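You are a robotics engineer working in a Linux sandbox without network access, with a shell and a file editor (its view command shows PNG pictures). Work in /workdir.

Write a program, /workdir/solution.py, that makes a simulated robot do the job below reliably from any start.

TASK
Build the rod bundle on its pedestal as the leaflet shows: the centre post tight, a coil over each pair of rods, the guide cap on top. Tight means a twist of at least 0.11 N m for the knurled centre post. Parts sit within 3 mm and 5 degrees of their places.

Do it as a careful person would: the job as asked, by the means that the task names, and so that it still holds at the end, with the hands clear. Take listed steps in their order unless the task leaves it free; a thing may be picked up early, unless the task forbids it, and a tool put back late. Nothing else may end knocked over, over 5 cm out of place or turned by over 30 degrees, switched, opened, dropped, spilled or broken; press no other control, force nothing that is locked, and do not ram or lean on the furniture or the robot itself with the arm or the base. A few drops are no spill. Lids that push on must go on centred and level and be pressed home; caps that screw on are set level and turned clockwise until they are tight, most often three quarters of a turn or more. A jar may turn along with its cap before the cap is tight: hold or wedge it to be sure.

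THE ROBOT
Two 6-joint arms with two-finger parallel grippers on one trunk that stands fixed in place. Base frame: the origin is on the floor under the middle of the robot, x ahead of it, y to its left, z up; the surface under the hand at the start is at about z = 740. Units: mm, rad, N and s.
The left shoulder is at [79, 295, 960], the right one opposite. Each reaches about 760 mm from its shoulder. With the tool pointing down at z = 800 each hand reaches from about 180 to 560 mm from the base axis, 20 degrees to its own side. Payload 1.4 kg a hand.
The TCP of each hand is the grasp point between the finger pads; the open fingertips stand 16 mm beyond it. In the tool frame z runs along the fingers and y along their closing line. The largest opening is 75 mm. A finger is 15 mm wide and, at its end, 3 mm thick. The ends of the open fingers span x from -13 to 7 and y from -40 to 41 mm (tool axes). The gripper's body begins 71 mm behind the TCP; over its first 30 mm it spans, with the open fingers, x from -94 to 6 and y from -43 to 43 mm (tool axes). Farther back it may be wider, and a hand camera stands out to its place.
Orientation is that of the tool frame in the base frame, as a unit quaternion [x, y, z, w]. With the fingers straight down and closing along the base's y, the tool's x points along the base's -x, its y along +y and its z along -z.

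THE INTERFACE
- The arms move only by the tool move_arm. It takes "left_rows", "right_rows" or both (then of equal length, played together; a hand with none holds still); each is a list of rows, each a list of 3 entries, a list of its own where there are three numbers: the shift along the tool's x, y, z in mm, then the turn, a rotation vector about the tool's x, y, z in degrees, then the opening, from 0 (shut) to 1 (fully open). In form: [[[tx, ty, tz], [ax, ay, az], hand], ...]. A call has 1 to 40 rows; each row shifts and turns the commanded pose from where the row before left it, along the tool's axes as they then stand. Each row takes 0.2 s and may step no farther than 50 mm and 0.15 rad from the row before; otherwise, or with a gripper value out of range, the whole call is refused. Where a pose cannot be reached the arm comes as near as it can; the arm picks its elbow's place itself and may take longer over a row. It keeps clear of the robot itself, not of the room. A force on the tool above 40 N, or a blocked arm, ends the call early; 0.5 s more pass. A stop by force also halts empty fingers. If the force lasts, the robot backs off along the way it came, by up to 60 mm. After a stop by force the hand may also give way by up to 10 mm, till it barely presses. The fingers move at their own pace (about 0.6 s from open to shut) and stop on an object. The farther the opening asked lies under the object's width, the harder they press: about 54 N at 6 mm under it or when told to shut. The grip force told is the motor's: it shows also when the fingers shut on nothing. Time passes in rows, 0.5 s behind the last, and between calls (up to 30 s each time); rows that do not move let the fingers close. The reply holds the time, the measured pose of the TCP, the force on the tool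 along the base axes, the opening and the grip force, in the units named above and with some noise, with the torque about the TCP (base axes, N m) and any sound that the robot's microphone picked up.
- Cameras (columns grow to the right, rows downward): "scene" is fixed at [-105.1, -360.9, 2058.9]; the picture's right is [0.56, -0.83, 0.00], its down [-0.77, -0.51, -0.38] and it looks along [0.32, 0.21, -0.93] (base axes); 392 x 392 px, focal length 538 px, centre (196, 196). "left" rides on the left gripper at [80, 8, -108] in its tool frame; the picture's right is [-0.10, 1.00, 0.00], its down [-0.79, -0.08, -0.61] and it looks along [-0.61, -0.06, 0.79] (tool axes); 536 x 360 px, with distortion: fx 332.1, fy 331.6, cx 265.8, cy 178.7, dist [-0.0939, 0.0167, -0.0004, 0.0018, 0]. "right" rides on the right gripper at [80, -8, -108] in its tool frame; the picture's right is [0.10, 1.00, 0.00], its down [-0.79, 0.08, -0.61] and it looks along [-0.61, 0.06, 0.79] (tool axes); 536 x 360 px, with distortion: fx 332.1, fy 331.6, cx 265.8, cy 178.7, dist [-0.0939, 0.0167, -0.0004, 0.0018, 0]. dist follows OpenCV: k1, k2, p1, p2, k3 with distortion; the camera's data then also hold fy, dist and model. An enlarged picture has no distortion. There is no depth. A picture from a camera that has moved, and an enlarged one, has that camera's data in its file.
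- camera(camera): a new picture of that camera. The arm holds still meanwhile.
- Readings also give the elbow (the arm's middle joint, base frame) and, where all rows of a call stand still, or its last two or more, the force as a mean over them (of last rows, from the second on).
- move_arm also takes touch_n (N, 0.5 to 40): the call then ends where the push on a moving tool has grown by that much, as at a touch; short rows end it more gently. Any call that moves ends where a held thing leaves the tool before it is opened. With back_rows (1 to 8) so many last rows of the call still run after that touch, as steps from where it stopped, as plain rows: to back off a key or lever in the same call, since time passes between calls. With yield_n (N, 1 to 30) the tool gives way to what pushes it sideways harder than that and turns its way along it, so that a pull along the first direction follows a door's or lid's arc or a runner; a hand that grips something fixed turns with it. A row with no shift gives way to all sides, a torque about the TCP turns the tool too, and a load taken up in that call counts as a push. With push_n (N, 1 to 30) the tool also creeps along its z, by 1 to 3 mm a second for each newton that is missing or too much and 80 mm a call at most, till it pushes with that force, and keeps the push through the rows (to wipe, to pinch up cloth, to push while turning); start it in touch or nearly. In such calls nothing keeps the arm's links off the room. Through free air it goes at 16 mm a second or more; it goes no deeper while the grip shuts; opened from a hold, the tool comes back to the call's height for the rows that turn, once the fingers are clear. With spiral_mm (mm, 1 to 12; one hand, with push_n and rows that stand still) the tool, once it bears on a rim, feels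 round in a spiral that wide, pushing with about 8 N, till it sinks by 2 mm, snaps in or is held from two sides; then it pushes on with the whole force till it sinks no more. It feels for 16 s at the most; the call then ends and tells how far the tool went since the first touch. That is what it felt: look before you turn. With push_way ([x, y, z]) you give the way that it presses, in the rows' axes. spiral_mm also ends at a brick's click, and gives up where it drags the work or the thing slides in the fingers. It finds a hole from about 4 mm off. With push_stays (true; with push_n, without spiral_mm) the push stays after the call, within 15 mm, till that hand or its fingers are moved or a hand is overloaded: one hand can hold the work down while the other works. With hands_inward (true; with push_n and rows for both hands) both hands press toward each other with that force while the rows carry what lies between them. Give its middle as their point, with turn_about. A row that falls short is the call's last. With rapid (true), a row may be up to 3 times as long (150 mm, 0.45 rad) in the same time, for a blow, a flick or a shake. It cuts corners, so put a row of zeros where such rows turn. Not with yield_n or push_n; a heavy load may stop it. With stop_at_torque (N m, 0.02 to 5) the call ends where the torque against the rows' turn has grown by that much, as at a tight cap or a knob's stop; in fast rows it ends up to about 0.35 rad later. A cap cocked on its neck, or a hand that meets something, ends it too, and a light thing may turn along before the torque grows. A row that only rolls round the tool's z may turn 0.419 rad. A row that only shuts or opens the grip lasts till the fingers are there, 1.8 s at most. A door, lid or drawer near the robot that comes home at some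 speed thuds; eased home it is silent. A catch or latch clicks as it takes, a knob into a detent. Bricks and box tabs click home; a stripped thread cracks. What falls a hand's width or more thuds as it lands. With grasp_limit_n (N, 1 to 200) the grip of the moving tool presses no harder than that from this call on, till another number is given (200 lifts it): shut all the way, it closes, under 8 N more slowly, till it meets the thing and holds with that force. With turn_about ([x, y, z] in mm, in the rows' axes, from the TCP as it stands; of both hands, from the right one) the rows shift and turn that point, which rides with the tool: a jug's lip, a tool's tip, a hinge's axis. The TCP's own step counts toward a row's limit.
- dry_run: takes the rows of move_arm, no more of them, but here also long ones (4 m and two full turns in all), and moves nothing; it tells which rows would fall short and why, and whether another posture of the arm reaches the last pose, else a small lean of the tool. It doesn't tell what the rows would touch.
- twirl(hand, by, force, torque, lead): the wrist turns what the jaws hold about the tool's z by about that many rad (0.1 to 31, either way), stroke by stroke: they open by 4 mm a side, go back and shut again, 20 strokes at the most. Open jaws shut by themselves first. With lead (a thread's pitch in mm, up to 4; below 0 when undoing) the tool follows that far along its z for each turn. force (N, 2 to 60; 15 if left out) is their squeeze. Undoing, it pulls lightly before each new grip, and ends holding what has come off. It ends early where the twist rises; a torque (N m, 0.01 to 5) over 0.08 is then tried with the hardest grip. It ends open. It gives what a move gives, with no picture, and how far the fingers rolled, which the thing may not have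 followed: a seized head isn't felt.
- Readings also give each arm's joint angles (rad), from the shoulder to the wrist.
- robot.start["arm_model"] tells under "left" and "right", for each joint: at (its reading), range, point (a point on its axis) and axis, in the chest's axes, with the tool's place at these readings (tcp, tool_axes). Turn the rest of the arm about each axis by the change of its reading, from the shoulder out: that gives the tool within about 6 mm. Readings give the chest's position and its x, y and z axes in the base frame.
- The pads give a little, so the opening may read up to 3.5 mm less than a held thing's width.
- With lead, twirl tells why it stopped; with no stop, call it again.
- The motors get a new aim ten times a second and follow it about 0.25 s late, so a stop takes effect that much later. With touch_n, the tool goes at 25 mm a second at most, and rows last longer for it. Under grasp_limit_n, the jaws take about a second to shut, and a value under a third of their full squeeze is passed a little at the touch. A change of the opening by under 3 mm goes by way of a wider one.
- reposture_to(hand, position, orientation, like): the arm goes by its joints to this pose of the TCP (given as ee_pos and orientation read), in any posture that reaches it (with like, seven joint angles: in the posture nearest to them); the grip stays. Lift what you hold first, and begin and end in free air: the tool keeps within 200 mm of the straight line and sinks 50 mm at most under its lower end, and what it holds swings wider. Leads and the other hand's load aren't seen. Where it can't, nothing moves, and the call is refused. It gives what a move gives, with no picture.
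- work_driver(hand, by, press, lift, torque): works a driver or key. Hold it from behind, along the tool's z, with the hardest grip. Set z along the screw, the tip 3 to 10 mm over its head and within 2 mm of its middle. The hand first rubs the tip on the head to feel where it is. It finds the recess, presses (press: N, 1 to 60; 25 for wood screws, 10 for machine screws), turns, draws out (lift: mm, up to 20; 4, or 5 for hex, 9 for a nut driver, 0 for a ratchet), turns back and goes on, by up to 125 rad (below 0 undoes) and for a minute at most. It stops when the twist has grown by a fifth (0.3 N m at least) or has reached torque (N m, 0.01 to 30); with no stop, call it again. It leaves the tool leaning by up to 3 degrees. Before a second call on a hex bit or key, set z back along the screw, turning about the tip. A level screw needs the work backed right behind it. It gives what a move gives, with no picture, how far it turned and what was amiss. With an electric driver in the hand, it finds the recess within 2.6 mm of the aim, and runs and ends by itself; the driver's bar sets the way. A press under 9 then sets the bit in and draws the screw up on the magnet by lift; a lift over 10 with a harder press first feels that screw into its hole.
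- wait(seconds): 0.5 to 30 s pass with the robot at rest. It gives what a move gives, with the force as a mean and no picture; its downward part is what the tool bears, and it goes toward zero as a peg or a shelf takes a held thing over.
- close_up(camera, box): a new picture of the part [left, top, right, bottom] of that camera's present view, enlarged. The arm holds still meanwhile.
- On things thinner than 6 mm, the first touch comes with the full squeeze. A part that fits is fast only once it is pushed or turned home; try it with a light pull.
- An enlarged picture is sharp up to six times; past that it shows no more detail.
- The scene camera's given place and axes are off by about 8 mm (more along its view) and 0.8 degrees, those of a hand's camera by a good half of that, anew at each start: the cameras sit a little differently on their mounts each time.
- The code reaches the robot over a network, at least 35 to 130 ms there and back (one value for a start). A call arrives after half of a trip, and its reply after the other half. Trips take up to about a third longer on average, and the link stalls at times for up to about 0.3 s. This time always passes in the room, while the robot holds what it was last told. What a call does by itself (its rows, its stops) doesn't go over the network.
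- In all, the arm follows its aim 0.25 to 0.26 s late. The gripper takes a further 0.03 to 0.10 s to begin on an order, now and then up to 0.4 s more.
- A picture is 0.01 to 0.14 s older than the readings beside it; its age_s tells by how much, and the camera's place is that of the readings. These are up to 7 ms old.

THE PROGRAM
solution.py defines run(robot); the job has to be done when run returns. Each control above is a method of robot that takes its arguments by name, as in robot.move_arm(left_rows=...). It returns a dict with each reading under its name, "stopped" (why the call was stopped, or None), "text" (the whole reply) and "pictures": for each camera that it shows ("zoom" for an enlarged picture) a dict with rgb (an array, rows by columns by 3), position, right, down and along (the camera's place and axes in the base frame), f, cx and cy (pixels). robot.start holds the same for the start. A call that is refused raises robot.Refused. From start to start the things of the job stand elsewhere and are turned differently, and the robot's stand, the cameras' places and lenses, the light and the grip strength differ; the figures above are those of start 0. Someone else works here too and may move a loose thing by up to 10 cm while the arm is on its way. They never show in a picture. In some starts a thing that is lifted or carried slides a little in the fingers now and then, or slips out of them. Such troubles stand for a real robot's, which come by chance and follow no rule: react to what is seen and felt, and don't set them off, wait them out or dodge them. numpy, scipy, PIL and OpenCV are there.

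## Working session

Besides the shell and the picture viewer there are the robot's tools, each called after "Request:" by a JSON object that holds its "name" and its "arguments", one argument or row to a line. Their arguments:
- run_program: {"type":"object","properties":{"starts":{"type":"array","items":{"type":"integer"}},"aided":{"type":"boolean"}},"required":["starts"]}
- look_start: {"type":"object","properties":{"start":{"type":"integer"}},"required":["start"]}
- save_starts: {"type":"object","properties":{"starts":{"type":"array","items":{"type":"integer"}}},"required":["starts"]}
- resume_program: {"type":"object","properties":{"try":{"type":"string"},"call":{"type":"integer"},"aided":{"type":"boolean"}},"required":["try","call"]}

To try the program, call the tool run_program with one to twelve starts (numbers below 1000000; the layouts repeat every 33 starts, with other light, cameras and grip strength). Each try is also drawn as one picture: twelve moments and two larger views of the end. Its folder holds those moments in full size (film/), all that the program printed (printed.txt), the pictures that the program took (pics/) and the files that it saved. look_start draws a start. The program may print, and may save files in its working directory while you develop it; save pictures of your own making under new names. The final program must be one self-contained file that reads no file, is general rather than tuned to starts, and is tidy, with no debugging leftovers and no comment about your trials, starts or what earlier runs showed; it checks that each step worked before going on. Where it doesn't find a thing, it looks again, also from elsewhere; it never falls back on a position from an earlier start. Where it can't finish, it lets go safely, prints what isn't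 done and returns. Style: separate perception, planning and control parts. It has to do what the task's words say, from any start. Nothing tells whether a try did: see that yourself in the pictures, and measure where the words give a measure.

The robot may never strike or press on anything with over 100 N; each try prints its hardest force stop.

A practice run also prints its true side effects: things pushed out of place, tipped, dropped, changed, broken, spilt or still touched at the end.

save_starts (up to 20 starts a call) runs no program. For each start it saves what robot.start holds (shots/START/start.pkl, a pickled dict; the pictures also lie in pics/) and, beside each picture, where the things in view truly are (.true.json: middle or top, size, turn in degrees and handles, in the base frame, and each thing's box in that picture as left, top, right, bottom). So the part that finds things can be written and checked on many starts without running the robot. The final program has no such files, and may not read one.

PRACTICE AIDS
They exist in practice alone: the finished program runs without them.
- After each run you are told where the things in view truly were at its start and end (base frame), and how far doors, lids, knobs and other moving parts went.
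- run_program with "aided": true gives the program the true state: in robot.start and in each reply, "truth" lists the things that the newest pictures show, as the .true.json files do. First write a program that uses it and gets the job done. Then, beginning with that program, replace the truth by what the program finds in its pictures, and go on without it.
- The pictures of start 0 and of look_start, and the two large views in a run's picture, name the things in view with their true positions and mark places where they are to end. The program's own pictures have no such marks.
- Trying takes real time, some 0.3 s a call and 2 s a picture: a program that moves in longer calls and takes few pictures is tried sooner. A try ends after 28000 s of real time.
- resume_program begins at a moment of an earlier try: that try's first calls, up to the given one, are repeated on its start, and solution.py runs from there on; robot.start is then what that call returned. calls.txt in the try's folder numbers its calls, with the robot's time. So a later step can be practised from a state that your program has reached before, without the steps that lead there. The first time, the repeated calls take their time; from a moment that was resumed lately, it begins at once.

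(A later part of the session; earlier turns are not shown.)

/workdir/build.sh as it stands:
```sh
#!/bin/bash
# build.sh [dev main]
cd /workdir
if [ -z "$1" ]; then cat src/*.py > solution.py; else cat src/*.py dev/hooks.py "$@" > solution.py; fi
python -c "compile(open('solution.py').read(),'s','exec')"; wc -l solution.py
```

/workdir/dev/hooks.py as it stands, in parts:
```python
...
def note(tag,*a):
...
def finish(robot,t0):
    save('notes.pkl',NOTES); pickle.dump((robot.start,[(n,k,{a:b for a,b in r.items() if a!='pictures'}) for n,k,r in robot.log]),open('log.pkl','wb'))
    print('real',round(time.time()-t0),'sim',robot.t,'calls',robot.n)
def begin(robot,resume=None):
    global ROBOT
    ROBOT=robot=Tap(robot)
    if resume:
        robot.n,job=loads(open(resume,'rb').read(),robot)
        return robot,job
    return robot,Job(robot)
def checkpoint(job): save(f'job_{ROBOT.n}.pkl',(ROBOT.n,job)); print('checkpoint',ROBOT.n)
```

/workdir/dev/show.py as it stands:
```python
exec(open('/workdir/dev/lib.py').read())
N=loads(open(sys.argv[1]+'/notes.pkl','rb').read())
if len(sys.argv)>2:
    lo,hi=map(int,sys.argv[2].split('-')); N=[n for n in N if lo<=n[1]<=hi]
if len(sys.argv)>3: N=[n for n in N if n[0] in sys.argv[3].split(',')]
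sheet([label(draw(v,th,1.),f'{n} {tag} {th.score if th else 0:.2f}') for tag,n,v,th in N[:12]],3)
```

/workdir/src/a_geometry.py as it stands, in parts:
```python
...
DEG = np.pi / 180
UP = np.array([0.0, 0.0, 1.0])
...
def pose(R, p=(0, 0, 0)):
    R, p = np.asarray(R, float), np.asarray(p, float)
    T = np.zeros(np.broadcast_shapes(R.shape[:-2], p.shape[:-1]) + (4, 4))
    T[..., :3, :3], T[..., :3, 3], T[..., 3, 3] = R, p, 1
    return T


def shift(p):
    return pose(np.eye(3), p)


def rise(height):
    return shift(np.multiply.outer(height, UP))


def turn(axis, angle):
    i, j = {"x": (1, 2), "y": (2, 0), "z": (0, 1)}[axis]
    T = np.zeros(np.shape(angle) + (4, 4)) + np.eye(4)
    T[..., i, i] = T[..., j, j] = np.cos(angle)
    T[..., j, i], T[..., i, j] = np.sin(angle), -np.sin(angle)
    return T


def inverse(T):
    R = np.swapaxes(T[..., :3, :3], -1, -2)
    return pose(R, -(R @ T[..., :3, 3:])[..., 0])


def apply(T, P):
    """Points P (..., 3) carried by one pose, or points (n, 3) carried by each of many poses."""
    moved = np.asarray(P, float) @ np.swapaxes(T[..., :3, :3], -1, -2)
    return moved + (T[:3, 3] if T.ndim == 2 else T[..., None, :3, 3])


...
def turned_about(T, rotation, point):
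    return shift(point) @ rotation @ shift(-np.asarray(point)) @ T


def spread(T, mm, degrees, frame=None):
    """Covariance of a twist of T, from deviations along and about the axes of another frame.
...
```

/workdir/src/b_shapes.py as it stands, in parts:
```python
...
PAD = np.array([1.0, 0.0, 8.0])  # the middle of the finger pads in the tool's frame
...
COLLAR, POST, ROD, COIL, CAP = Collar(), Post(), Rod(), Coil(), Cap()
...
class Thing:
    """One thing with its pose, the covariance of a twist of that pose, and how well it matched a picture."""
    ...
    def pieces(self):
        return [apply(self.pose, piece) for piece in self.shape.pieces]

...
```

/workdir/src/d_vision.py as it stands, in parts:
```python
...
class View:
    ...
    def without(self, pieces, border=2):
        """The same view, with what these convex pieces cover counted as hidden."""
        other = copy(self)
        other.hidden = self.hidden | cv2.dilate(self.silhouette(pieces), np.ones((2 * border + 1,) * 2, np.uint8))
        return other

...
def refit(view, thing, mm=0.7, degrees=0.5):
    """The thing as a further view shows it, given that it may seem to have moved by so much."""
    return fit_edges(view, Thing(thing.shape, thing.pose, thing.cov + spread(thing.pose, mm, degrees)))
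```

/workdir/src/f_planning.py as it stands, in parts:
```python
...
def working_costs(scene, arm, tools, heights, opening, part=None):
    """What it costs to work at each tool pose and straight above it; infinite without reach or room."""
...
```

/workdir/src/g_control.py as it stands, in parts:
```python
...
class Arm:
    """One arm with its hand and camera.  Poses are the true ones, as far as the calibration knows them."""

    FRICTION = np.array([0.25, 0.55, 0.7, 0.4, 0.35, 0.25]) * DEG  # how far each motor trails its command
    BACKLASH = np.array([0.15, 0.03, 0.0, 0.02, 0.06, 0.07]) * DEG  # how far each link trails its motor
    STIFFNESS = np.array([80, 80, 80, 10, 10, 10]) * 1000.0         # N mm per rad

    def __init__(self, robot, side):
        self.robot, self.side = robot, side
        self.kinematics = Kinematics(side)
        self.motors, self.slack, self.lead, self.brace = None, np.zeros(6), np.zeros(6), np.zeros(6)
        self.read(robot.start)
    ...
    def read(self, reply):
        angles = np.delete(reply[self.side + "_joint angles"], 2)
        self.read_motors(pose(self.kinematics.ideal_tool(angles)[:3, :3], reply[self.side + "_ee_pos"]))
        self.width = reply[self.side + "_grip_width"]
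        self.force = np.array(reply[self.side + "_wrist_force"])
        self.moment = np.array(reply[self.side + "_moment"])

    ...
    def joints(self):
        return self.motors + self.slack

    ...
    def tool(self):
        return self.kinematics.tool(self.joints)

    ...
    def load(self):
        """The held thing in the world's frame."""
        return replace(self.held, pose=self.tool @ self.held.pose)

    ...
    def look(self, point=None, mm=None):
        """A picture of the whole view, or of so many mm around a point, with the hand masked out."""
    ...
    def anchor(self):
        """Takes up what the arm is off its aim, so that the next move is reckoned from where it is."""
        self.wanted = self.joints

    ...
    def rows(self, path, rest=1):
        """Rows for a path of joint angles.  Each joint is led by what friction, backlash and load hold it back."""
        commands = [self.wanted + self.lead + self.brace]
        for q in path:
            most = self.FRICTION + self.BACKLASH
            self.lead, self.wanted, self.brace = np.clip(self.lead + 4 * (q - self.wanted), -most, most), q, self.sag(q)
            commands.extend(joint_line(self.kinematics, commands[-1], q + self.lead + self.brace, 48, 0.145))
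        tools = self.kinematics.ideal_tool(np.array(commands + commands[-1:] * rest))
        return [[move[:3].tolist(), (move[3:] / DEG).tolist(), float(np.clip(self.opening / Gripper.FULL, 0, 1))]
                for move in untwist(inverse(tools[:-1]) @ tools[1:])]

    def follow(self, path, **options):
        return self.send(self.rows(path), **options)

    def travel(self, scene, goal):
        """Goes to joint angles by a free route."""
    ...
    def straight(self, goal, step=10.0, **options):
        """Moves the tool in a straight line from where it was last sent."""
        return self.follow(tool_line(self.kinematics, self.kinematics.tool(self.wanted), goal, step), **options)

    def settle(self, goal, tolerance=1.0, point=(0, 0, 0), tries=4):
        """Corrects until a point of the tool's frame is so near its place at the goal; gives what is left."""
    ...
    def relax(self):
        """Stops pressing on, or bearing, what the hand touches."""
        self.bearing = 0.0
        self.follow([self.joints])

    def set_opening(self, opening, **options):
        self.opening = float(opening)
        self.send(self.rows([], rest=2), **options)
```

```bash
cd /workdir && cut -c1-140 runs/014_start29/printed.txt | sed 's/  */ /g' | head -92
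```

```text
go 2.2 q [-0.38 -0.1 -1.05 0.46 0.03 -0.08] e [ 0.38 0.1 1.05 -0.46 -0.03 0.08] [ 3.8 -1.3 5.2]
wait 3.2 q [-0.38 -0.1 -1.03 0.44 0.03 -0.08] e [ 0.38 0.1 1.03 -0.44 -0.03 0.08] [ 3.8 -1.3 5.1]
wait 4.3 q [-0.38 -0.1 -1.03 0.44 0.03 -0.08] e [ 0.38 0.1 1.03 -0.44 -0.03 0.08] [ 3.8 -1.3 5.1]
wait 5.4 q [-0.37 -0.12 -0.98 0.41 0.03 -0.07] e [ 0.37 0.12 0.98 -0.41 -0.03 0.07] [ 3.7 -1.3 5. ]
ramp 6.2 q [-0.12 0.3 -1.1 0.51 0.14 -0.1 ] e [ 0.37 -0.05 0.85 -0.76 0.11 0.35] [ 1.58 -1.86 3.42]
ramp 7.0 q [-0.06 0.38 -0.94 0.15 0.15 0.07] e [ 0.56 0.12 0.44 -0.65 0.35 0.43] [ 0.47 -2.93 2.65]
ramp 7.8 q [ 0.41 0.53 -0.89 -0.56 0.54 0.31] e [ 0.34 0.22 0.14 -0.19 0.21 0.44] [ 0.67 -1.82 1.97]
ramp 8.6 q [ 0.55 0.57 -0.91 -0.59 0.42 0.4 ] e [ 0.45 0.43 -0.09 -0.41 0.58 0.6 ] [-1.22 -2.33 2.18]
ramp 9.4 q [ 0.86 1.11 -1.43 -0.89 0.66 1. ] e [ 0.39 0.14 0.18 -0.36 0.59 0.25] [-0.2 -1.15 1.6 ]
ramp 10.2 q [ 1.14 1.13 -1.43 -1.03 0.84 1.16] e [ 0.36 0.37 -0.07 -0.47 0.66 0.34] [-1.77 -1.48 1.92]
ramp 10.9 q [ 1.51 1.53 -1.84 -1.47 1.52 1.24] e [ 0.24 0.22 0.09 -0.28 0.23 0.51] [-0.13 -1.44 1.73]
ramp 11.7 q [ 1.52 1.7 -2.05 -1.43 1.46 1.31] e [ 0.48 0.3 0.05 -0.57 0.54 0.69] [-1.07 -2.8 2.04]
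ramp 12.5 q [ 1.95 1.74 -2.11 -1.87 1.9 1.97] e [ 0.3 0.51 -0.14 -0.38 0.35 0.28] [-1.41 -1.89 2.55]
ramp 13.3 q [ 2.06 2.25 -2.68 -1.93 1.93 2.07] e [ 0.44 0.25 0.18 -0.57 0.57 0.43] [-0.73 -2.09 2.26]
ramp 14.1 q [ 2.33 2.3 -2.77 -2.46 2.15 2.12] e [ 0.42 0.45 0.02 -0.29 0.6 0.63] [-0.24 -1.8 2.87]
ramp 14.9 q [ 2.66 2.45 -2.72 -2.65 2.42 2.68] e [ 0.34 0.55 -0.28 -0.35 0.58 0.32] [-1.94 -1.83 2.17]
wait 16.5 q [ 2.66 2.48 -2.76 -2.64 2.42 2.68] e [ 0.34 0.52 -0.24 -0.36 0.58 0.32] [-1.84 -1.73 2.17]
wait 18.1 q [ 2.66 2.47 -2.78 -2.62 2.42 2.68] e [ 0.34 0.53 -0.22 -0.38 0.58 0.32] [-1.84 -1.73 2.27]
ramp 18.9 q [ 2.63 2.49 -2.83 -2.65 2.44 2.76] e [ 0.12 0.26 0.08 -0.1 0.31 -0.01] [0.06 0.1 1.97]
ramp 19.6 q [ 2.51 2.54 -2.88 -2.47 2.33 2.64] e [-0.01 -0.04 0.38 -0.03 0.17 -0.14] [1.27 1.31 1.46]
ramp 20.5 q [ 2.38 2.6 -2.54 -2.35 2.31 2.4 ] e [-0.13 -0.35 0.29 0.1 -0.06 -0.15] [ 1.19 1.41 -0.85]
ramp 21.3 q [ 2.16 2.5 -2.36 -1.86 2.05 2.41] e [-0.16 -0.5 0.36 -0.14 -0.05 -0.41] [ 0.33 1.5 -1.56]
ramp 22.1 q [ 2.12 2.47 -2.35 -1.85 2.04 2.37] e [-0.37 -0.72 0.6 0.1 -0.29 -0.62] [ 1.87 3.06 -1.87]
ramp 22.9 q [ 1.78 2.4 -2.27 -1.62 1.63 1.68] e [-0.28 -0.9 0.77 0.12 -0.13 -0.18] [ 2.83 2.92 -2.18]
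ramp 23.7 q [ 1.4 1.83 -1.72 -1.43 1.46 1.53] e [-0.15 -0.58 0.47 0.18 -0.21 -0.28] [ 2.3 1.55 -1.5 ]
ramp 24.5 q [ 1.34 1.54 -1.31 -1.43 1.47 1.47] e [-0.34 -0.54 0.31 0.43 -0.47 -0.47] [ 2.38 2.27 -1.92]
ramp 25.3 q [ 0.79 1.66 -1.44 -0.79 0.82 0.81] e [-0.04 -0.91 0.69 0.04 -0.07 -0.06] [ 2.77 1.18 -2.53]
ramp 26.1 q [ 0.69 1.02 -0.57 -0.97 0.83 0.71] e [-0.19 -0.52 0.07 0.47 -0.33 -0.21] [ 1.77 1.17 -2.85]
ramp 26.9 q [ 0.39 0.93 -0.72 -0.27 0.65 0.47] e [-0.14 -0.68 0.47 0.02 -0.4 -0.22] [ 1.88 0.64 -2.08]
ramp 27.6 q [ 0.26 0.51 -0.16 -0.13 0.44 0.51] e [-0.26 -0.51 0.16 0.13 -0.44 -0.51] [ 0.7 1.1 -2.4]
wait 29.2 q [ 0.26 0.52 -0.14 -0.15 0.44 0.51] e [-0.26 -0.52 0.14 0.15 -0.44 -0.51] [ 0.7 1.1 -2.5]
wait 30.8 q [ 0.26 0.52 -0.14 -0.15 0.44 0.51] e [-0.26 -0.52 0.14 0.15 -0.44 -0.51] [ 0.7 1.1 -2.5]
ramp 31.6 q [ 0.33 0.47 -0.14 -0.1 0.55 0.46] e [-0.08 -0.22 -0.11 -0.15 -0.3 -0.21] [-1.12 -0.66 -1.78]
ramp 32.4 q [ 0.3 0.49 -0.2 -0.12 0.43 0.44] e [ 0.2 0.01 -0.3 -0.38 0.07 0.06] [-2.43 -2.13 -1.25]
ramp 33.2 q [ 0.51 0.55 -0.46 -0.78 0.65 0.47] e [ 0.24 0.2 -0.29 0.03 0.1 0.28] [-0.53 -1.82 -0.03]
ramp 34.0 q [ 0.68 0.58 -0.55 -0.72 0.65 0.59] e [ 0.32 0.42 -0.45 -0.28 0.35 0.41] [-2.42 -2.43 0.58]
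ramp 34.8 q [ 1.04 0.66 -0.73 -1.14 0.84 0.88] e [ 0.21 0.59 -0.52 -0.11 0.41 0.37] [-2.3 -1.45 1.3 ]
ramp 35.6 q [ 1.22 1.21 -1.56 -0.91 1.12 1.3 ] e [ 0.28 0.29 0.06 -0.59 0.38 0.2 ] [-1.57 -1.58 2.02]
ramp 36.4 q [ 1.6 1.24 -1.45 -1.57 1.46 1.39] e [ 0.15 0.51 -0.3 -0.18 0.29 0.36] [-1.63 -1.14 1.83]
ramp 37.1 q [ 1.68 1.62 -1.67 -1.62 1.47 1.58] e [ 0.32 0.38 -0.33 -0.38 0.53 0.42] [-2.47 -2. 0.84]
ramp 38.0 q [ 1.97 1.88 -2. -2.12 1.62 2.16] e [ 0.28 0.37 -0.25 -0.13 0.63 0.09] [-1.41 -0.69 1.15]
ramp 38.8 q [ 2.23 2.44 -2.63 -1.99 1.87 2.24] e [ 0.27 0.06 0.13 -0.51 0.63 0.26] [-1.33 -0.79 0.86]
ramp 39.5 q [ 2.45 2.57 -2.82 -2.63 1.91 2.3 ] e [ 0.3 0.18 0.07 -0.12 0.84 0.45] [-0.14 -0. 1.37]
ramp 40.3 q [ 2.82 2.99 -3.16 -2.53 2.55 2.84] e [ 0.18 0.01 0.16 -0.47 0.45 0.16] [-1.14 -0.53 0.67]
wait 41.9 q [ 2.78 2.9 -3.06 -2.66 2.42 2.8 ] e [ 0.22 0.1 0.06 -0.34 0.58 0.2 ] [-1.04 -0.43 0.77]
wait 43.5 q [ 2.79 2.91 -3.07 -2.66 2.43 2.81] e [ 0.21 0.09 0.07 -0.34 0.57 0.19] [-1.04 -0.33 0.77]
j1 44.3 q [ 2.79 2.93 -3.09 -2.71 2.43 2.81] e [ 0.21 0.37 0.09 -0.29 0.57 0.19] [-0.57 -0.16 2.7 ]
j1 45.1 q [ 2.93 3.24 -3.19 -2.62 2.73 2.89] e [ 0.07 0.36 0.19 -0.38 0.27 0.11] [-0.49 0.03 3.14]
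j1 45.9 q [ 2.93 3.25 -3. -3. 2.73 2.89] e [0.07 0.65 0. 0. 0.27 0.11] [0.3 0.41 4.17]
j1 46.7 q [ 2.96 3.6 -3.01 -2.88 2.71 2.81] e [ 0.04 0.6 0.01 -0.12 0.29 0.19] [-0.2 0.4 3.9]
j1 47.5 q [ 2.97 3.59 -2.98 -3.03 2.71 2.81] e [ 0.03 0.91 -0.02 0.03 0.29 0.19] [0.41 0.69 5.73]
j1 48.3 q [ 2.96 4. -2.98 -3.08 2.74 2.81] e [ 0.04 0.8 -0.02 0.08 0.26 0.19] [0.63 0.69 5.06]
j1 49.0 q [ 2.95 4.44 -3.13 -2.97 2.73 2.8 ] e [ 0.05 0.66 0.13 -0.03 0.27 0.2 ] [0.86 0.69 4.79]
j1 49.8 q [ 2.94 4.8 -2.98 -3.03 2.73 2.78] e [ 0.06 0.6 -0.02 0.03 0.27 0.22] [0.39 0.39 3.72]
j1 50.6 q [ 2.94 4.84 -3.09 -2.73 2.73 2.78] e [ 0.06 0.26 0.09 -0.27 0.27 0.22] [-0.54 -0.01 1.99]
j1 51.4 q [ 3. 4.75 -3.05 -2.79 2.95 2.85] e [-0. 0.05 0.05 -0.21 0.05 0.15] [-0.57 -0.21 0.56]
j1 52.2 q [ 2.95 4.74 -3.09 -2.74 2.83 2.8 ] e [ 0.05 -0.24 0.09 -0.26 0.17 0.2 ] [-0.79 -0.31 -1.17]
j1 53.0 q [ 2.98 4.85 -3.33 -2.45 2.95 2.83] e [ 0.02 -0.65 0.33 -0.55 0.05 0.17] [-1.1 -0.6 -2.8]
j1 53.8 q [ 2.8 4.68 -3.12 -2.77 2.83 2.71] e [ 0.2 -0.78 0.12 -0.23 0.17 0.29] [-0.5 -1.39 -4.53]
j1 54.6 q [ 2.85 4.27 -3.18 -2.7 2.95 2.75] e [ 0.15 -0.67 0.18 -0.3 0.05 0.25] [-0.39 -1.37 -3.56]
j1 55.4 q [ 2.93 4.27 -3.15 -2.73 3.07 2.77] e [ 0.07 -0.97 0.15 -0.27 -0.07 0.23] [-0.67 -1.26 -5.6 ]
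j1 56.2 q [ 2.87 3.64 -3.05 -2.89 2.96 2.77] e [ 0.13 -0.64 0.05 -0.11 0.04 0.23] [-0.24 -1.13 -3.93]
j2 57.0 q [ 2.96 3.63 -3.03 -2.89 3.08 2.92] e [ 0.04 -0.63 0.33 -0.11 -0.08 0.08] [ 0.88 -0.25 -2.56]
j2 57.9 q [ 2.95 3.57 -2.79 -3.02 3.08 2.91] e [ 0.05 -0.57 0.39 0.02 -0.08 0.09] [ 1.71 0.04 -1.91]
j2 58.7 q [ 2.85 3.54 -2.48 -3.08 3.06 2.82] e [ 0.15 -0.54 0.38 0.08 -0.06 0.18] [ 2.15 -0.46 -1.76]
j2 59.5 q [ 2.94 3.59 -1.99 -2.98 3.08 2.78] e [ 0.06 -0.59 0.19 -0.02 -0.08 0.22] [ 0.69 -0.57 -2.91]
j2 60.2 q [ 3. 3.6 -2.01 -2.8 3.09 2.84] e [ 0. -0.6 0.51 -0.2 -0.09 0.16] [ 1.24 0.13 -1.58]
j2 61.0 q [ 2.96 3.56 -1.37 -3.05 3.06 2.81] e [ 0.04 -0.56 0.17 0.05 -0.06 0.19] [ 0.8 -0.27 -2.75]
j2 61.8 q [ 2.99 3.52 -1.29 -3.09 3.06 2.72] e [ 0.01 -0.52 0.39 0.09 -0.06 0.28] [ 1.96 0.33 -1.53]
j2 62.6 q [ 2.91 3.53 -0.75 -3.07 3.07 2.76] e [ 0.09 -0.53 0.15 0.07 -0.07 0.24] [ 0.93 -0.66 -2.62]
j2 63.4 q [ 2.92 3.55 -0.81 -3.03 3.07 2.76] e [ 0.08 -0.55 -0.09 0.03 -0.07 0.24] [-0.34 -1.17 -3.83]
j2 64.2 q [ 2.85 3.43 -0.82 -3.13 3.07 2.75] e [ 0.15 -0.43 -0.38 0.13 -0.07 0.25] [-1. -1.97 -4.35]
j2 65.0 q [ 2.8 3.59 -1.19 -2.93 3.06 2.7 ] e [ 0.2 -0.59 -0.31 -0.07 -0.06 0.3 ] [-1.46 -2.57 -5.08]
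j2 65.8 q [ 2.91 3.46 -1.42 -2.97 3.07 2.76] e [ 0.09 -0.46 -0.38 -0.03 -0.07 0.24] [-1.81 -1.87 -4.61]
j2 66.7 q [ 2.87 3.46 -2.19 -2.77 3.06 2.83] e [ 0.13 -0.46 0.09 -0.23 -0.06 0.17] [-0.35 -1.46 -2.56]
j2 67.5 q [ 2.95 3.52 -2.52 -2.72 3.08 2.79] e [ 0.05 -0.52 0.12 -0.28 -0.08 0.21] [-0.59 -1.06 -2.81]
j2 68.2 q [ 2.9 3.6 -2.72 -2.66 3.07 2.86] e [ 0.1 -0.6 0.02 -0.34 -0.07 0.14] [-1.22 -1.65 -3.76]
j2 69.0 q [ 2.93 3.48 -2.99 -2.78 3.07 2.77] e [ 0.07 -0.48 -0.01 -0.22 -0.07 0.23] [-0.84 -1.33 -3.13]
j3 69.8 q [ 2.92 3.47 -3.03 -2.74 3.07 2.87] e [ 0.08 -0.47 0.03 0.04 -0.07 0.13] [ 0.32 -0.81 -2.87]
j3 70.6 q [ 2.93 3.47 -3.01 -2.64 3.07 2.89] e [ 0.07 -0.47 0.01 0.24 -0.07 0.11] [ 0.99 -0.4 -2.93]
j3 71.4 q [ 3.02 3.39 -2.85 -2.66 3.07 2.87] e [-0.02 -0.39 -0.15 0.56 -0.07 0.13] [ 1.36 0.42 -3.08]
j3 72.2 q [ 3. 3.41 -2.76 -2.54 3.07 2.73] e [-0. -0.41 -0.24 0.74 -0.07 0.27] [ 1.73 0.34 -3.55]
j3 73.0 q [ 3.05 3.37 -2.62 -1.79 3.07 2.89] e [-0.05 -0.37 -0.38 0.29 -0.07 0.11] [-0.8 -0.34 -4.02]
j3 73.8 q [ 3.03 3.36 -2.62 -1.77 3.07 2.88] e [-0.03 -0.36 -0.38 0.57 -0.07 0.12] [ 0.37 0.07 -3.9 ]
j3 74.5 q [ 2.98 3.36 -2.65 -1.46 3.06 2.71] e [ 0.02 -0.36 -0.35 0.56 -0.06 0.29] [ 0.64 -0.31 -3.78]
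j3 75.3 q [ 2.94 3.49 -2.84 -0.94 3.07 2.9 ] e [ 0.06 -0.49 -0.16 0.34 -0.07 0.1 ] [ 0.61 -0.49 -3.77]
j3 76.1 q [ 2.93 3.4 -2.72 -1.08 3.07 2.78] e [ 0.07 -0.4 -0.28 0.18 -0.07 0.22] [-0.46 -1.11 -3.68]
j3 76.9 q [ 2.89 3.37 -2.76 -1.08 3.07 2.73] e [ 0.11 -0.37 -0.24 -0.12 -0.07 0.27] [-1.33 -1.83 -3.4 ]
j3 77.7 q [ 2.85 3.39 -2.85 -1.29 3.07 2.75] e [ 0.15 -0.39 -0.15 -0.21 -0.07 0.25] [-1.2 -2.04 -3.12]
j3 78.5 q [ 2.87 3.33 -2.79 -1.4 3.07 2.77] e [ 0.13 -0.33 -0.21 -0.4 -0.07 0.23] [-2.17 -2.36 -3.05]
j3 79.3 q [ 2.79 3.34 -3.09 -1.92 2.94 2.7 ] e [ 0.21 -0.34 0.09 -0.18 0.06 0.3 ] [ 0.06 -1.58 -1.78]
j3 80.1 q [ 2.9 3.41 -3.31 -1.89 3.07 2.86] e [ 0.1 -0.41 0.31 -0.51 -0.07 0.14] [-0.51 -1.3 -1.33]
```

```bash
cd /workdir && sed -i 's/FRICTION = np.array(\[0.25, 0.55, 0.7, 0.4, 0.35, 0.25\])/FRICTION = np.array([0.15, 0.45, 0.2, 0.25, 0.2, 0.15])/; s/self.lead + 4 \* (q - self.wanted)/self.lead + 2 * (q - self.wanted)/' src/g_control.py && cat > dev/m3.py <<'E'
def run(robot):
    t0=time.time(); robot,job=begin(robot,'/workdir/runs/013_start29/job_96.pkl')
    try:
        arm=job.arms[1]; k=arm.kinematics; seat,place=job.dev
        def state(tag,r=None):
            tr=[t for t in robot.last_truth if 'post' in t['name'] or 'collar' in t['name']] if hasattr(robot,'last_truth') else []
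            print(tag,'q',arm.joints/DEG,'w',arm.width,'F',arm.force,'M',arm.moment,'foot',apply(inverse(seat),arm.load.pose[:3,3]))
            if r: print('     ',r['stopped'],'|',' / '.join(l for l in r['text'].split('\n') if not l.startswith(('left_','right_','chest','t:')))[:400])
        def see():
            v=arm.look(seat[:3,3]+UP*10,110); s=refit(v,Thing(POST,seat@rise(3.),spread(seat,(1,1,3),1))); c=refit(v.without(s.pieces()),job.collar,1.5,1); note('post',v,s,apply(inverse(c.pose),s.pose[:3,3]),[(t['centre'],t['yaw']) for t in robot.last_truth if 'post' in t['name'] or 'collar' in t['name']])
        see(); state('start')
        # own stroke, clockwise from above
        for i in range(6):
            T=k.tool(arm.wanted); r=arm.straight(turned_about(T,turn('z',-25*DEG),seat[:3,3]),10.); state('stroke',r)
        see()
        for i in range(8):
            r=robot.twirl(hand='right',by=4,force=15,torque=0.15,lead=1.25); arm.read(r); state('twirl',r); see()
    except Exception: traceback.print_exc(file=sys.stdout)
    finish(robot,t0)
E
./build.sh dev/m3.py
```

```text
1693 solution.py
```

Request:
{"name": "resume_program", "arguments": {
  "try": "013_start29",
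  "call": 96,
  "aided": true
}}

```text
start 29: the program ran to its end; ended at 180 s after 2 calls; force stops 0; side effects: rods post is still touched; picture: runs/015_start29/film.png
truly, at the start (base frame, mm): rod collar middle [266.0, -331.0, 776.0], turned -169.0 degrees; blue-tipped rod middle [386.0, 262.0, 810.0], turned -90.0 degrees; blue-tipped rod middle [386.0, 224.0, 810.0], turned -90.0 degrees; blue-tipped rod middle [386.0, 186.0, 810.0], turned -90.0 degrees; blue-tipped rod middle [386.0, 148.0, 810.0], turned -90.0 degrees; blue-tipped rod middle [430.0, 262.0, 810.0], turned -90.0 degrees; blue-tipped rod middle [430.0, 224.0, 810.0], turned -90.0 degrees; blue-tipped rod middle [430.0, 186.0, 810.0], turned -90.0 degrees; blue-tipped rod middle [430.0, 148.0, 810.0], turned -90.0 degrees; tied copper coil middle [623.0, 342.0, 757.0], turned -95.0 degrees; tied copper coil middle [479.0, 337.0, 757.0], turned 169.0 degrees; tied copper coil middle [481.0, 201.0, 762.0], turned 56.0 degrees; tied copper coil middle [213.0, 80.0, 757.0], turned -163.0 degrees; guide cap middle [412.0, -384.0, 762.0], turned 111.0 degrees; knurled centre post middle [229.0, -114.0, 772.0], turned -81.0 degrees; setting pedestal middle [380.0, -10.0, 761.0], turned -90.0 degrees
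truly, at the end (base frame, mm): rod collar middle [380.0, -10.0, 806.0], turned 89.0 degrees; blue-tipped rod middle [386.0, 262.0, 810.0], turned -90.0 degrees; blue-tipped rod middle [386.0, 224.0, 810.0], turned -90.0 degrees; blue-tipped rod middle [386.0, 186.0, 810.0], turned -90.0 degrees; blue-tipped rod middle [386.0, 148.0, 810.0], turned -90.0 degrees; blue-tipped rod middle [430.0, 262.0, 810.0], turned -90.0 degrees; blue-tipped rod middle [430.0, 224.0, 810.0], turned -90.0 degrees; blue-tipped rod middle [430.0, 186.0, 810.0], turned -90.0 degrees; blue-tipped rod middle [430.0, 148.0, 810.0], turned -90.0 degrees; tied copper coil middle [623.0, 342.0, 757.0], turned -95.0 degrees; tied copper coil middle [479.0, 337.0, 757.0], turned 169.0 degrees; tied copper coil middle [481.0, 201.0, 762.0], turned 56.0 degrees; tied copper coil middle [213.0, 80.0, 757.0], turned -163.0 degrees; guide cap middle [412.0, -384.0, 762.0], turned 111.0 degrees; knurled centre post middle [380.0, -10.0, 863.0], turned 129.0 degrees; setting pedestal middle [380.0, -10.0, 761.0], turned -90.0 degrees
[97 178s] post: post [385.5 -12.1 864. ] tilt 0.3 sc 0.97 [-0.5 -0.4 25. ] [([380.0, -10.0, 806.0], 90.0), ([380.0, -10.0, 863.0], 148.0)]
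start q [35.32 39.08 81.3  60.57 87.44 96.53] w 21.0 F [ 0.5 -0.2  3.9] M [ 0.03 -0.11 -0.02] foot [0.26 1.39 4.12]
   [98] move_arm {} STOP: None | right hand out of reach, approached as far as the arm can: row 5 (row 5: joint 6 at its end (1 is at the shoulder); short by 1.0 mm and 0.087 rad) / right joints allow a turn about the tool's z of: [0.0, -4.189]
Traceback (most recent call last):
  File "solution.py", line 1688, in run
    T=k.tool(arm.wanted); r=arm.straight(turned_about(T,turn('z',-25*DEG),seat[:3,3]),10.); state('stroke',r)
                            ~~~~~~~~~~~~^^^^^^^^^^^^^^^^^^^^^^^^^^^^^^^^^^^^^^^^^^^^^^^^^^
  File "solution.py", line 1366, in straight
    return self.follow(tool_line(self.kinematics, self.kinematics.tool(self.wanted), goal, step), **options)
           ~~~~~~~~~~~^^^^^^^^^^^^^^^^^^^^^^^^^^^^^^^^^^^^^^^^^^^^^^^^^^^^^^^^^^^^^^^^^^^^^^^^^^^^^^^^^^^^^^
  File "solution.py", line 1352, in follow
    return self.send(self.rows(path), **options)
           ~~~~~~~~~^^^^^^^^^^^^^^^^^^^^^^^^^^^^
  File "solution.py", line 1330, in send
    raise Stopped(reply["stopped"] or "a pose was out of reach")
<run_path>.Stopped: a pose was out of reach
real 4 sim 179.7 calls 98
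```

```bash
cd /workdir && python - <<'E'
s=open('dev/m3.py').read()
s=s[:s.index('        # own stroke')]+s[s.index('        for i in range(8):'):]
open('dev/m3.py','w').write(s)
E
./build.sh dev/m3.py
```

```text
1689 solution.py
```

Request:
{"name": "resume_program", "arguments": {
  "try": "013_start29",
  "call": 96,
  "aided": true
}}

```text
start 29: the program ran to its end; ended at 404 s after 17 calls; force stops 0; side effects: rods collar is still touched; picture: runs/016_start29/film.png
truly, at the start (base frame, mm): rod collar middle [266.0, -331.0, 776.0], turned -169.0 degrees; blue-tipped rod middle [386.0, 262.0, 810.0], turned -90.0 degrees; blue-tipped rod middle [386.0, 224.0, 810.0], turned -90.0 degrees; blue-tipped rod middle [386.0, 186.0, 810.0], turned -90.0 degrees; blue-tipped rod middle [386.0, 148.0, 810.0], turned -90.0 degrees; blue-tipped rod middle [430.0, 262.0, 810.0], turned -90.0 degrees; blue-tipped rod middle [430.0, 224.0, 810.0], turned -90.0 degrees; blue-tipped rod middle [430.0, 186.0, 810.0], turned -90.0 degrees; blue-tipped rod middle [430.0, 148.0, 810.0], turned -90.0 degrees; tied copper coil middle [623.0, 342.0, 757.0], turned -95.0 degrees; tied copper coil middle [479.0, 337.0, 757.0], turned 169.0 degrees; tied copper coil middle [481.0, 201.0, 762.0], turned 56.0 degrees; tied copper coil middle [213.0, 80.0, 757.0], turned -163.0 degrees; guide cap middle [412.0, -384.0, 762.0], turned 111.0 degrees; knurled centre post middle [229.0, -114.0, 772.0], turned -81.0 degrees; setting pedestal middle [380.0, -10.0, 761.0], turned -90.0 degrees
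truly, at the end (base frame, mm): rod collar middle [380.0, -10.0, 805.0], turned 90.0 degrees; blue-tipped rod middle [386.0, 262.0, 810.0], turned -90.0 degrees; blue-tipped rod middle [386.0, 224.0, 810.0], turned -90.0 degrees; blue-tipped rod middle [386.0, 186.0, 810.0], turned -90.0 degrees; blue-tipped rod middle [386.0, 148.0, 810.0], turned -90.0 degrees; blue-tipped rod middle [430.0, 262.0, 810.0], turned -90.0 degrees; blue-tipped rod middle [430.0, 224.0, 810.0], turned -90.0 degrees; blue-tipped rod middle [430.0, 186.0, 810.0], turned -90.0 degrees; blue-tipped rod middle [430.0, 148.0, 810.0], turned -90.0 degrees; tied copper coil middle [623.0, 342.0, 757.0], turned -95.0 degrees; tied copper coil middle [479.0, 337.0, 757.0], turned 169.0 degrees; tied copper coil middle [481.0, 201.0, 762.0], turned 56.0 degrees; tied copper coil middle [213.0, 80.0, 757.0], turned -163.0 degrees; guide cap middle [412.0, -384.0, 762.0], turned 111.0 degrees; knurled centre post middle [380.0, -10.0, 863.0], turned 150.0 degrees; setting pedestal middle [380.0, -10.0, 761.0], turned -90.0 degrees
t [384.9 -12.5 863.6] tilt 0.2 sc 0.88 [-0.8 -0.1 24.7] [([380.0, -10.0, 805.0], 90.0), ([380.0, -10.0, 863.0], 150.0)]
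   [106] twirl {'hand': 'right', 'by': 4, 'force': 15, 'torque': 0.15, 'lead': 1.25} STOP: the grip shut on nothing | fingers rolled: 0.017 / strokes: 1 / stopped: the grip shut on nothing
twirl q [ 33.33  37.4   90.92  54.41  85.83 117.63] w 0.1 F [ 0.7 -0.1  0.2] M [-0.01  0.01 -0.01] foot [ 12.42  12.85 -22.88]
      the grip shut on nothing | fingers rolled: 0.017 / strokes: 1 / stopped: the grip shut on nothing
[107 398s] post: post [384.3 -11.7 862.3] tilt 0.7 sc 0.87 [-1.3 -0.4 23.3] [([380.0, -10.0, 805.0], 90.0), ([380.0, -10.0, 863.0], 150.0)]
   [108] twirl {'hand': 'right', 'by': 4, 'force': 15, 'torque': 0.15, 'lead': 1.25} STOP: the jaws are shut, and hold nothing | fingers rolled: 0.0 / strokes: 0 / stopped: the jaws are shut, and hold nothing
twirl q [ 33.21  37.4   90.92  54.45  85.95 117.63] w 0.1 F [1.2 0.8 0.1] M [0.   0.05 0.05] foot [ 12.75  14.09 -22.99]
      the jaws are shut, and hold nothing | fingers rolled: 0.0 / strokes: 0 / stopped: the jaws are shut, and hold nothing
[109 400s] post: post [384.3 -11.8 862.2] tilt 0.7 sc 0.91 [-1.3 -0.3 23.3] [([380.0, -10.0, 805.0], 90.0), ([380.0, -10.0, 863.0], 150.0)]
   [110] twirl {'hand': 'right', 'by': 4, 'force': 15, 'torque': 0.15, 'lead': 1.25} STOP: the jaws are shut, and hold nothing | fingers rolled: 0.0 / strokes: 0 / stopped: the jaws are shut, and hold nothing
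twirl q [ 33.21  37.43  90.79  54.56  85.95 117.63] w 0.1 F [0.4 0.  0.2] M [-0.01  0.01 -0.01] foot [ 12.53  14.14 -22.67]
      the jaws are shut, and hold nothing | fingers rolled: 0.0 / strokes: 0 / stopped: the jaws are shut, and hold nothing
[111 402s] post: post [384.2 -11.7 862.3] tilt 0.5 sc 0.89 [-1.2 -0.3 23.5] [([380.0, -10.0, 805.0], 90.0), ([380.0, -10.0, 863.0], 150.0)]
   [112] twirl {'hand': 'right', 'by': 4, 'force': 15, 'torque': 0.15, 'lead': 1.25} STOP: the jaws are shut, and hold nothing | fingers rolled: 0.0 / strokes: 0 / stopped: the jaws are shut, and hold nothing
twirl q [ 33.21  37.43  90.79  54.56  85.95 117.63] w 0.1 F [ 0.1 -0.1  1.4] M [-0.02  0.01  0.05] foot [ 12.53  14.14 -22.67]
      the jaws are shut, and hold nothing | fingers rolled: 0.0 / strokes: 0 / stopped: the jaws are shut, and hold nothing
[113 404s] post: post [384.2 -11.8 862.2] tilt 0.6 sc 0.93 [-1.2 -0.3 23.3] [([380.0, -10.0, 805.0], 90.0), ([380.0, -10.0, 863.0], 150.0)]
real 330 sim 404.3 calls 113
```

```bash
cd /workdir && cut -c1-330 runs/016_start29/printed.txt | head -20; python dev/show.py runs/016_start29 97-107
```

```text
[97 178s] post: post [385.5 -12.2 864. ] tilt 0.3 sc 0.97 [-0.5 -0.4 25.1] [([380.0, -10.0, 806.0], 90.0), ([380.0, -10.0, 863.0], 148.0)]
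start q [35.32 39.08 81.3  60.57 87.44 96.53] w 21.0 F [ 0.5 -0.2  3.9] M [ 0.03 -0.11 -0.02] foot [0.26 1.39 4.12]
   [98] twirl {'hand': 'right', 'by': 4, 'force': 15, 'torque': 0.15, 'lead': 1.25} STOP: the arm has no room for the strokes | fingers rolled: 0.052 / strokes: 3 / stopped: the arm has no room for the strokes
twirl q [ 35.2   36.95  88.4   56.49  87.15 117.77] w 23.7 F [1.9 2.7 0.2] M [-0.03 -0.05  0.  ] foot [  4.76   4.73 -10.6 ]
      the arm has no room for the strokes | fingers rolled: 0.052 / strokes: 3 / stopped: the arm has no room for the strokes
[99 208s] post: post [384.5 -12.6 864.1] tilt 0.2 sc 0.95 [-0.7 -0.2 24.8] [([380.0, -10.0, 805.0], 90.0), ([380.0, -10.0, 863.0], 148.0)]
twirl q [ 34.99  39.29  86.54  53.21  86.75 103.43] w 75.3 F [2.3 0.5 4.1] M [-0.06  0.05  0.  ] foot [ -5.87   3.5  -18.06]
      None | fingers rolled: 0.035 / strokes: 3
[101 277s] post: post [383.4 -11.6 862.7] tilt 0.1 sc 0.89 [-1.  -0.5 24.1] [([380.0, -10.0, 805.0], 90.0), ([380.0, -10.0, 863.0], 150.0)]
   [102] twirl {'hand': 'right', 'by': 4, 'force': 15, 'torque': 0.15, 'lead': 1.25} STOP: the arm has no room for the strokes | fingers rolled: 0.052 / strokes: 3 / stopped: the arm has no room for the strokes
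twirl q [ 34.65  36.77  90.89  53.16  86.23 117.57] w 23.8 F [2.  2.8 1.2] M [-0.07 -0.16  0.  ] foot [  4.74   5.78 -18.36]
      the arm has no room for the strokes | fingers rolled: 0.052 / strokes: 3 / stopped: the arm has no room for the strokes
[103 305s] post: post [385.  -12.  864.6] tilt 0.3 sc 0.94 [-0.3 -0.1 25.4] [([380.0, -10.0, 806.0], 90.0), ([380.0, -10.0, 863.0], 150.0)]
twirl q [ 34.15  37.41  89.77  54.29  85.54 117.58] w 74.6 F [-1.5 -0.2  0.2] M [ 0.01  0.01 -0.02] foot [  4.23   7.46 -17.76]
      None | fingers rolled: 0.052 / strokes: 3
[105 371s] post: post [384.9 -12.5 863.6] tilt 0.2 sc 0.88 [-0.8 -0.1 24.7] [([380.0, -10.0, 805.0], 90.0), ([380.0, -10.0, 863.0], 150.0)]
   [106] twirl {'hand': 'right', 'by': 4, 'force': 15, 'torque': 0.15, 'lead': 1.25} STOP: the grip shut on nothing | fingers rolled: 0.017 / strokes: 1 / stopped: the grip shut on nothing
twirl q [ 33.33  37.4   90.92  54.41  85.83 117.63] w 0.1 F [ 0.7 -0.1  0.2] M [-0.01  0.01 -0.01] foot [ 12.42  12.85 -22.88]
      the grip shut on nothing | fingers rolled: 0.017 / strokes: 1 / stopped: the grip shut on nothing
[107 398s] post: post [384.3 -11.7 862.3] tilt 0.7 sc 0.87 [-1.3 -0.4 23.3] [([380.0, -10.0, 805.0], 90.0), ([380.0, -10.0, 863.0], 150.0)]
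```

View /workdir/v/a.png

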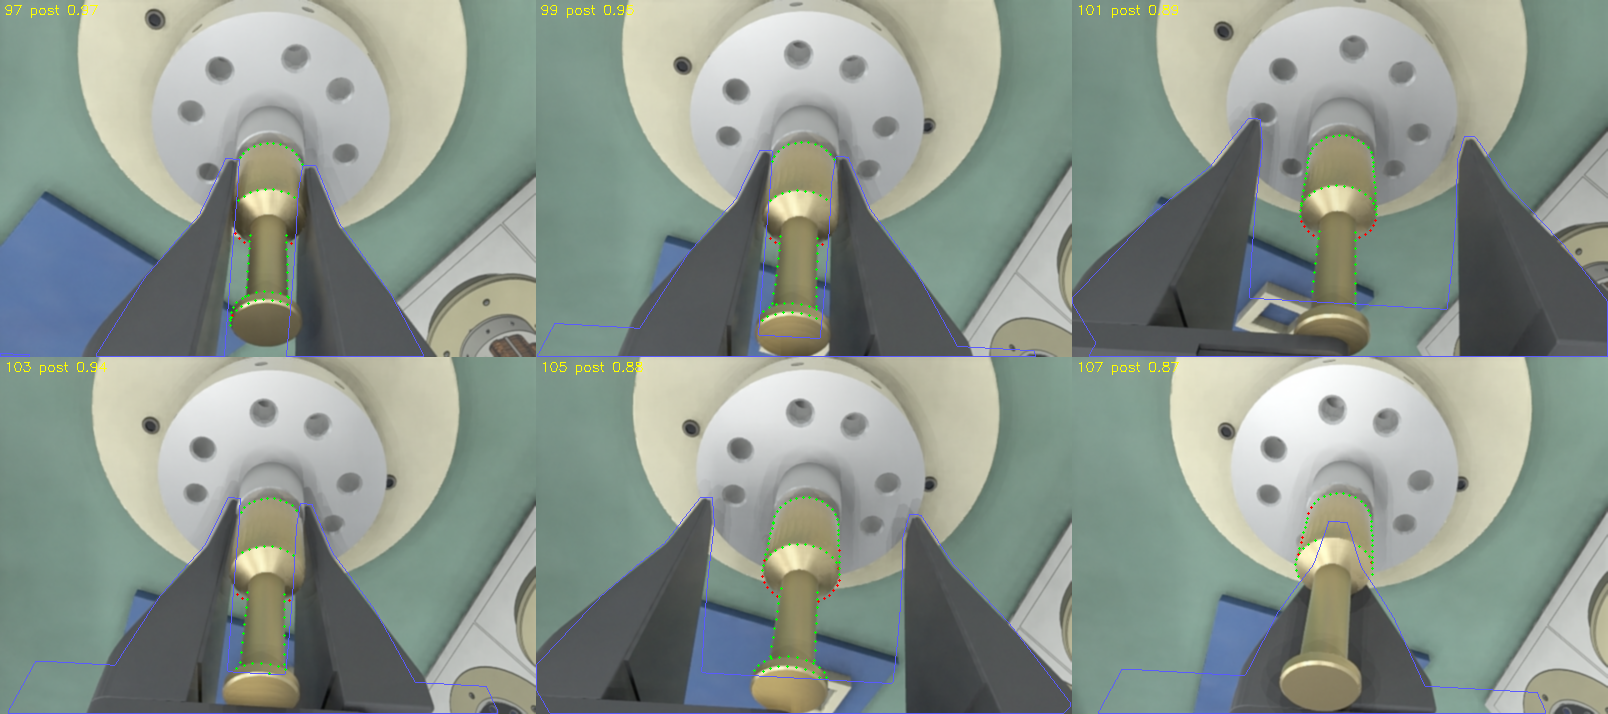

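```bash
cd /workdir && cat >> src/f_planning.py <<'E'


def plan_stroke(scene, arm, post):
    """The longest clockwise turn that a hand can give the post: tool poses in the post's frame, in order."""
    best = []
    for pitch in range(0, 41, 10):
        frames = replace(post.shape.grips[0], spins=range(360, -360, -6), pitches=(pitch,)).frames()
        good = working_costs(scene, arm, post.pose @ frames, np.array([0.0, 8.0]), 36.0, post) < 6
        ends = np.flatnonzero(np.diff(np.r_[0, good, 0]))
        best = max([best] + [frames[a:b] for a, b in zip(ends[::2], ends[1::2])], key=len)
    return best
E
cat > dev/m3.py <<'E'
def run(robot):
    t0=time.time(); robot,job=begin(robot,'/workdir/runs/013_start29/job_96.pkl')
    try:
        arm=job.arms[1]; k=arm.kinematics; seat,place=job.dev
        def tr(): return [(t['centre'][2],t['yaw']) for t in robot.last_truth if 'post' in t['name'] or 'collar' in t['name']]
        def see():
            v=arm.look(seat[:3,3]+UP*10,110); s=refit(v,Thing(POST,seat@rise(3.),spread(seat,(1,1,3),1))); c=refit(v.without(s.pieces()),job.collar,1.5,1); note('post',v,s,apply(inverse(c.pose),s.pose[:3,3]),tr())
        arm.relax(); arm.held=None; arm.set_opening(36)
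        post=Thing(POST,shift(seat[:3,3]+UP*4)); job.scene.things.append(post)
        F=plan_stroke(job.scene,arm,post); print(len(F),k.joints(post.pose@F[[0,-1]])/DEG)
        arm.anchor(); arm.straight(rise(70.)@arm.tool); arm.travel(job.scene,k.joints(rise(50.)@post.pose@F[0])); arm.straight(post.pose@F[0])
        for n in range(9):
            arm.settle(post.pose@F[0],1.5,PAD,2); arm.set_opening(0,grasp_limit_n=15)
            out=[]
            for part in np.array_split(F[1:],4):
                r=arm.follow(k.joints(rise(-3.)@post.pose@part)); out.append(f'{arm.moment[2]:.2f}/{(arm.wanted-arm.joints)[5]/DEG:.1f}')
                if 'sound' in r['text'].lower() or 'crack' in r['text']: print(r['text'][-200:])
            print(n,out,'w',arm.width,'grip',r['right_grip_force'],'F',arm.force,apply(inverse(post.pose),apply(arm.tool,PAD)))
            arm.relax(); arm.set_opening(36); arm.anchor()
            arm.follow(k.joints(post.pose@F[::-1])); see()
            if n==3: checkpoint(job)
    except Exception: traceback.print_exc(file=sys.stdout)
    finish(robot,t0)
E
./build.sh dev/m3.py
```

```text
1708 solution.py
```

Request:
{"name": "resume_program", "arguments": {
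  "try": "013_start29",
  "call": 96,
  "aided": true
}}

```text
start 29: the program ran to its end; ended at 377 s after 80 calls; force stops 0; side effects: rods post is still touched; picture: runs/017_start29/film.png
truly, at the start (base frame, mm): rod collar middle [266.0, -331.0, 776.0], turned -169.0 degrees; blue-tipped rod middle [386.0, 262.0, 810.0], turned -90.0 degrees; blue-tipped rod middle [386.0, 224.0, 810.0], turned -90.0 degrees; blue-tipped rod middle [386.0, 186.0, 810.0], turned -90.0 degrees; blue-tipped rod middle [386.0, 148.0, 810.0], turned -90.0 degrees; blue-tipped rod middle [430.0, 262.0, 810.0], turned -90.0 degrees; blue-tipped rod middle [430.0, 224.0, 810.0], turned -90.0 degrees; blue-tipped rod middle [430.0, 186.0, 810.0], turned -90.0 degrees; blue-tipped rod middle [430.0, 148.0, 810.0], turned -90.0 degrees; tied copper coil middle [623.0, 342.0, 757.0], turned -95.0 degrees; tied copper coil middle [479.0, 337.0, 757.0], turned 169.0 degrees; tied copper coil middle [481.0, 201.0, 762.0], turned 56.0 degrees; tied copper coil middle [213.0, 80.0, 757.0], turned -163.0 degrees; guide cap middle [412.0, -384.0, 762.0], turned 111.0 degrees; knurled centre post middle [229.0, -114.0, 772.0], turned -81.0 degrees; setting pedestal middle [380.0, -10.0, 761.0], turned -90.0 degrees
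truly, at the end (base frame, mm): rod collar middle [380.0, -10.0, 805.0], turned 90.0 degrees; blue-tipped rod middle [386.0, 262.0, 810.0], turned -90.0 degrees; blue-tipped rod middle [386.0, 224.0, 810.0], turned -90.0 degrees; blue-tipped rod middle [386.0, 186.0, 810.0], turned -90.0 degrees; blue-tipped rod middle [386.0, 148.0, 810.0], turned -90.0 degrees; blue-tipped rod middle [430.0, 262.0, 810.0], turned -90.0 degrees; blue-tipped rod middle [430.0, 224.0, 810.0], turned -90.0 degrees; blue-tipped rod middle [430.0, 186.0, 810.0], turned -90.0 degrees; blue-tipped rod middle [430.0, 148.0, 810.0], turned -90.0 degrees; tied copper coil middle [623.0, 342.0, 757.0], turned -95.0 degrees; tied copper coil middle [479.0, 337.0, 757.0], turned 169.0 degrees; tied copper coil middle [481.0, 201.0, 762.0], turned 56.0 degrees; tied copper coil middle [213.0, 80.0, 757.0], turned -163.0 degrees; guide cap middle [412.0, -384.0, 762.0], turned 111.0 degrees; knurled centre post middle [380.0, -10.0, 858.0], turned 156.0 degrees; setting pedestal middle [380.0, -10.0, 761.0], turned -90.0 degrees
6.5    84.89   59.64   89.   -107.79]
 [  36.02   36.92   84.45   59.5    88.82  108.88]]
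0 ['0.03/0.7', '0.05/0.4', '0.06/0.3', '-0.03/1.0'] w 21.2 grip 14.0 F [4.5 3.6 0.6] [-0.09  0.38 13.77]
[112 220s] post: post [386.2 -13.3 862.3] tilt 0.3 sc 0.90 [ 0.4  1.  23.1] [(805.0, 89.0), (862.0, -80.0)]
1 ['0.06/0.5', '0.05/0.7', '0.05/0.7', '0.06/0.5'] w 21.3 grip 15.3 F [5.1 1.8 1.7] [-1.25  0.25 15.06]
[122 245s] post: post [386.1 -13.5 861.5] tilt 0.3 sc 0.87 [ 0.4  1.1 22.3] [(805.0, 89.0), (862.0, 53.0)]
2 ['0.05/0.4', '0.07/0.4', '0.05/0.5', '0.06/0.7'] w 21.4 grip 8.9 F [-0.2 -2.1  1.8] [-1.35  0.42 18.45]
[132 270s] post: post [385.9 -13.4 860.3] tilt 0.4 sc 0.92 [ 0.4  1.2 21.2] [(805.0, 89.0), (861.0, -171.0)]
3 ['0.08/0.5', '0.03/0.7', '0.06/0.7', '0.05/0.6'] w 21.4 grip 14.7 F [4.6 0.5 0.8] [-1.64  0.45 15.85]
[143 295s] post: post [386.  -13.5 859.9] tilt 0.3 sc 0.89 [ 0.3  1.1 20.7] [(805.0, 89.0), (860.0, -37.0)]
checkpoint 143
4 ['0.03/0.5', '0.07/0.6', '0.06/0.6', '0.04/0.4'] w 21.2 grip 14.4 F [3.3 0.8 0.6] [-1.88  1.51 16.96]
[154 321s] post: post [386.2 -13.4 859.1] tilt 0.2 sc 0.86 [ 0.4  1.  20. ] [(805.0, 89.0), (859.0, 97.0)]
5 ['0.05/0.5', '0.01/0.4', '0.06/0.3', '0.05/0.4'] w 21.4 grip 10.2 F [1.5 0.8 0.5] [-1.75  0.67 16.25]
[163 345s] post: post [386.4 -13.6 858.7] tilt 0.1 sc 0.88 [ 0.4  0.9 19.4] [(805.0, 89.0), (858.0, -127.0)]
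6 ['0.05/0.7', '0.08/0.8', '0.16/1.4', '0.11/1.0'] w 21.4 grip 14.4 F [3.9 2.  0.9] [-1.47  0.99 15.87]
[173 370s] post: post [386.4 -13.4 858.3] tilt 0.3 sc 0.86 [ 0.4  1.  18.9] [(805.0, 89.0), (858.0, 156.0)]
   [176] move_arm {} STOP: stopped in row 11 (right hand): the held thing left the tool; the commanded pose is now the measured one | right joints allow a turn about the tool's z of: [2.967, -1.222] / stopped in row 11 (right hand): the held thing left the tool; the commanded pose is now the measured one
Traceback (most recent call last):
  File "solution.py", line 1701, in run
    r=arm.follow(k.joints(rise(-3.)@post.pose@part)); out.append(f'{arm.moment[2]:.2f}/{(arm.wanted-arm.joints)[5]/DEG:.1f}')
  File "solution.py", line 1363, in follow
    return self.send(self.rows(path), **options)
           ~~~~~~~~~^^^^^^^^^^^^^^^^^^^^^^^^^^^^
  File "solution.py", line 1341, in send
    raise Stopped(reply["stopped"] or "a pose was out of reach")
<run_path>.Stopped: stopped in row 11 (right hand): the held thing left the tool; the commanded pose is now the measured one
real 339 sim 376.8 calls 176
```

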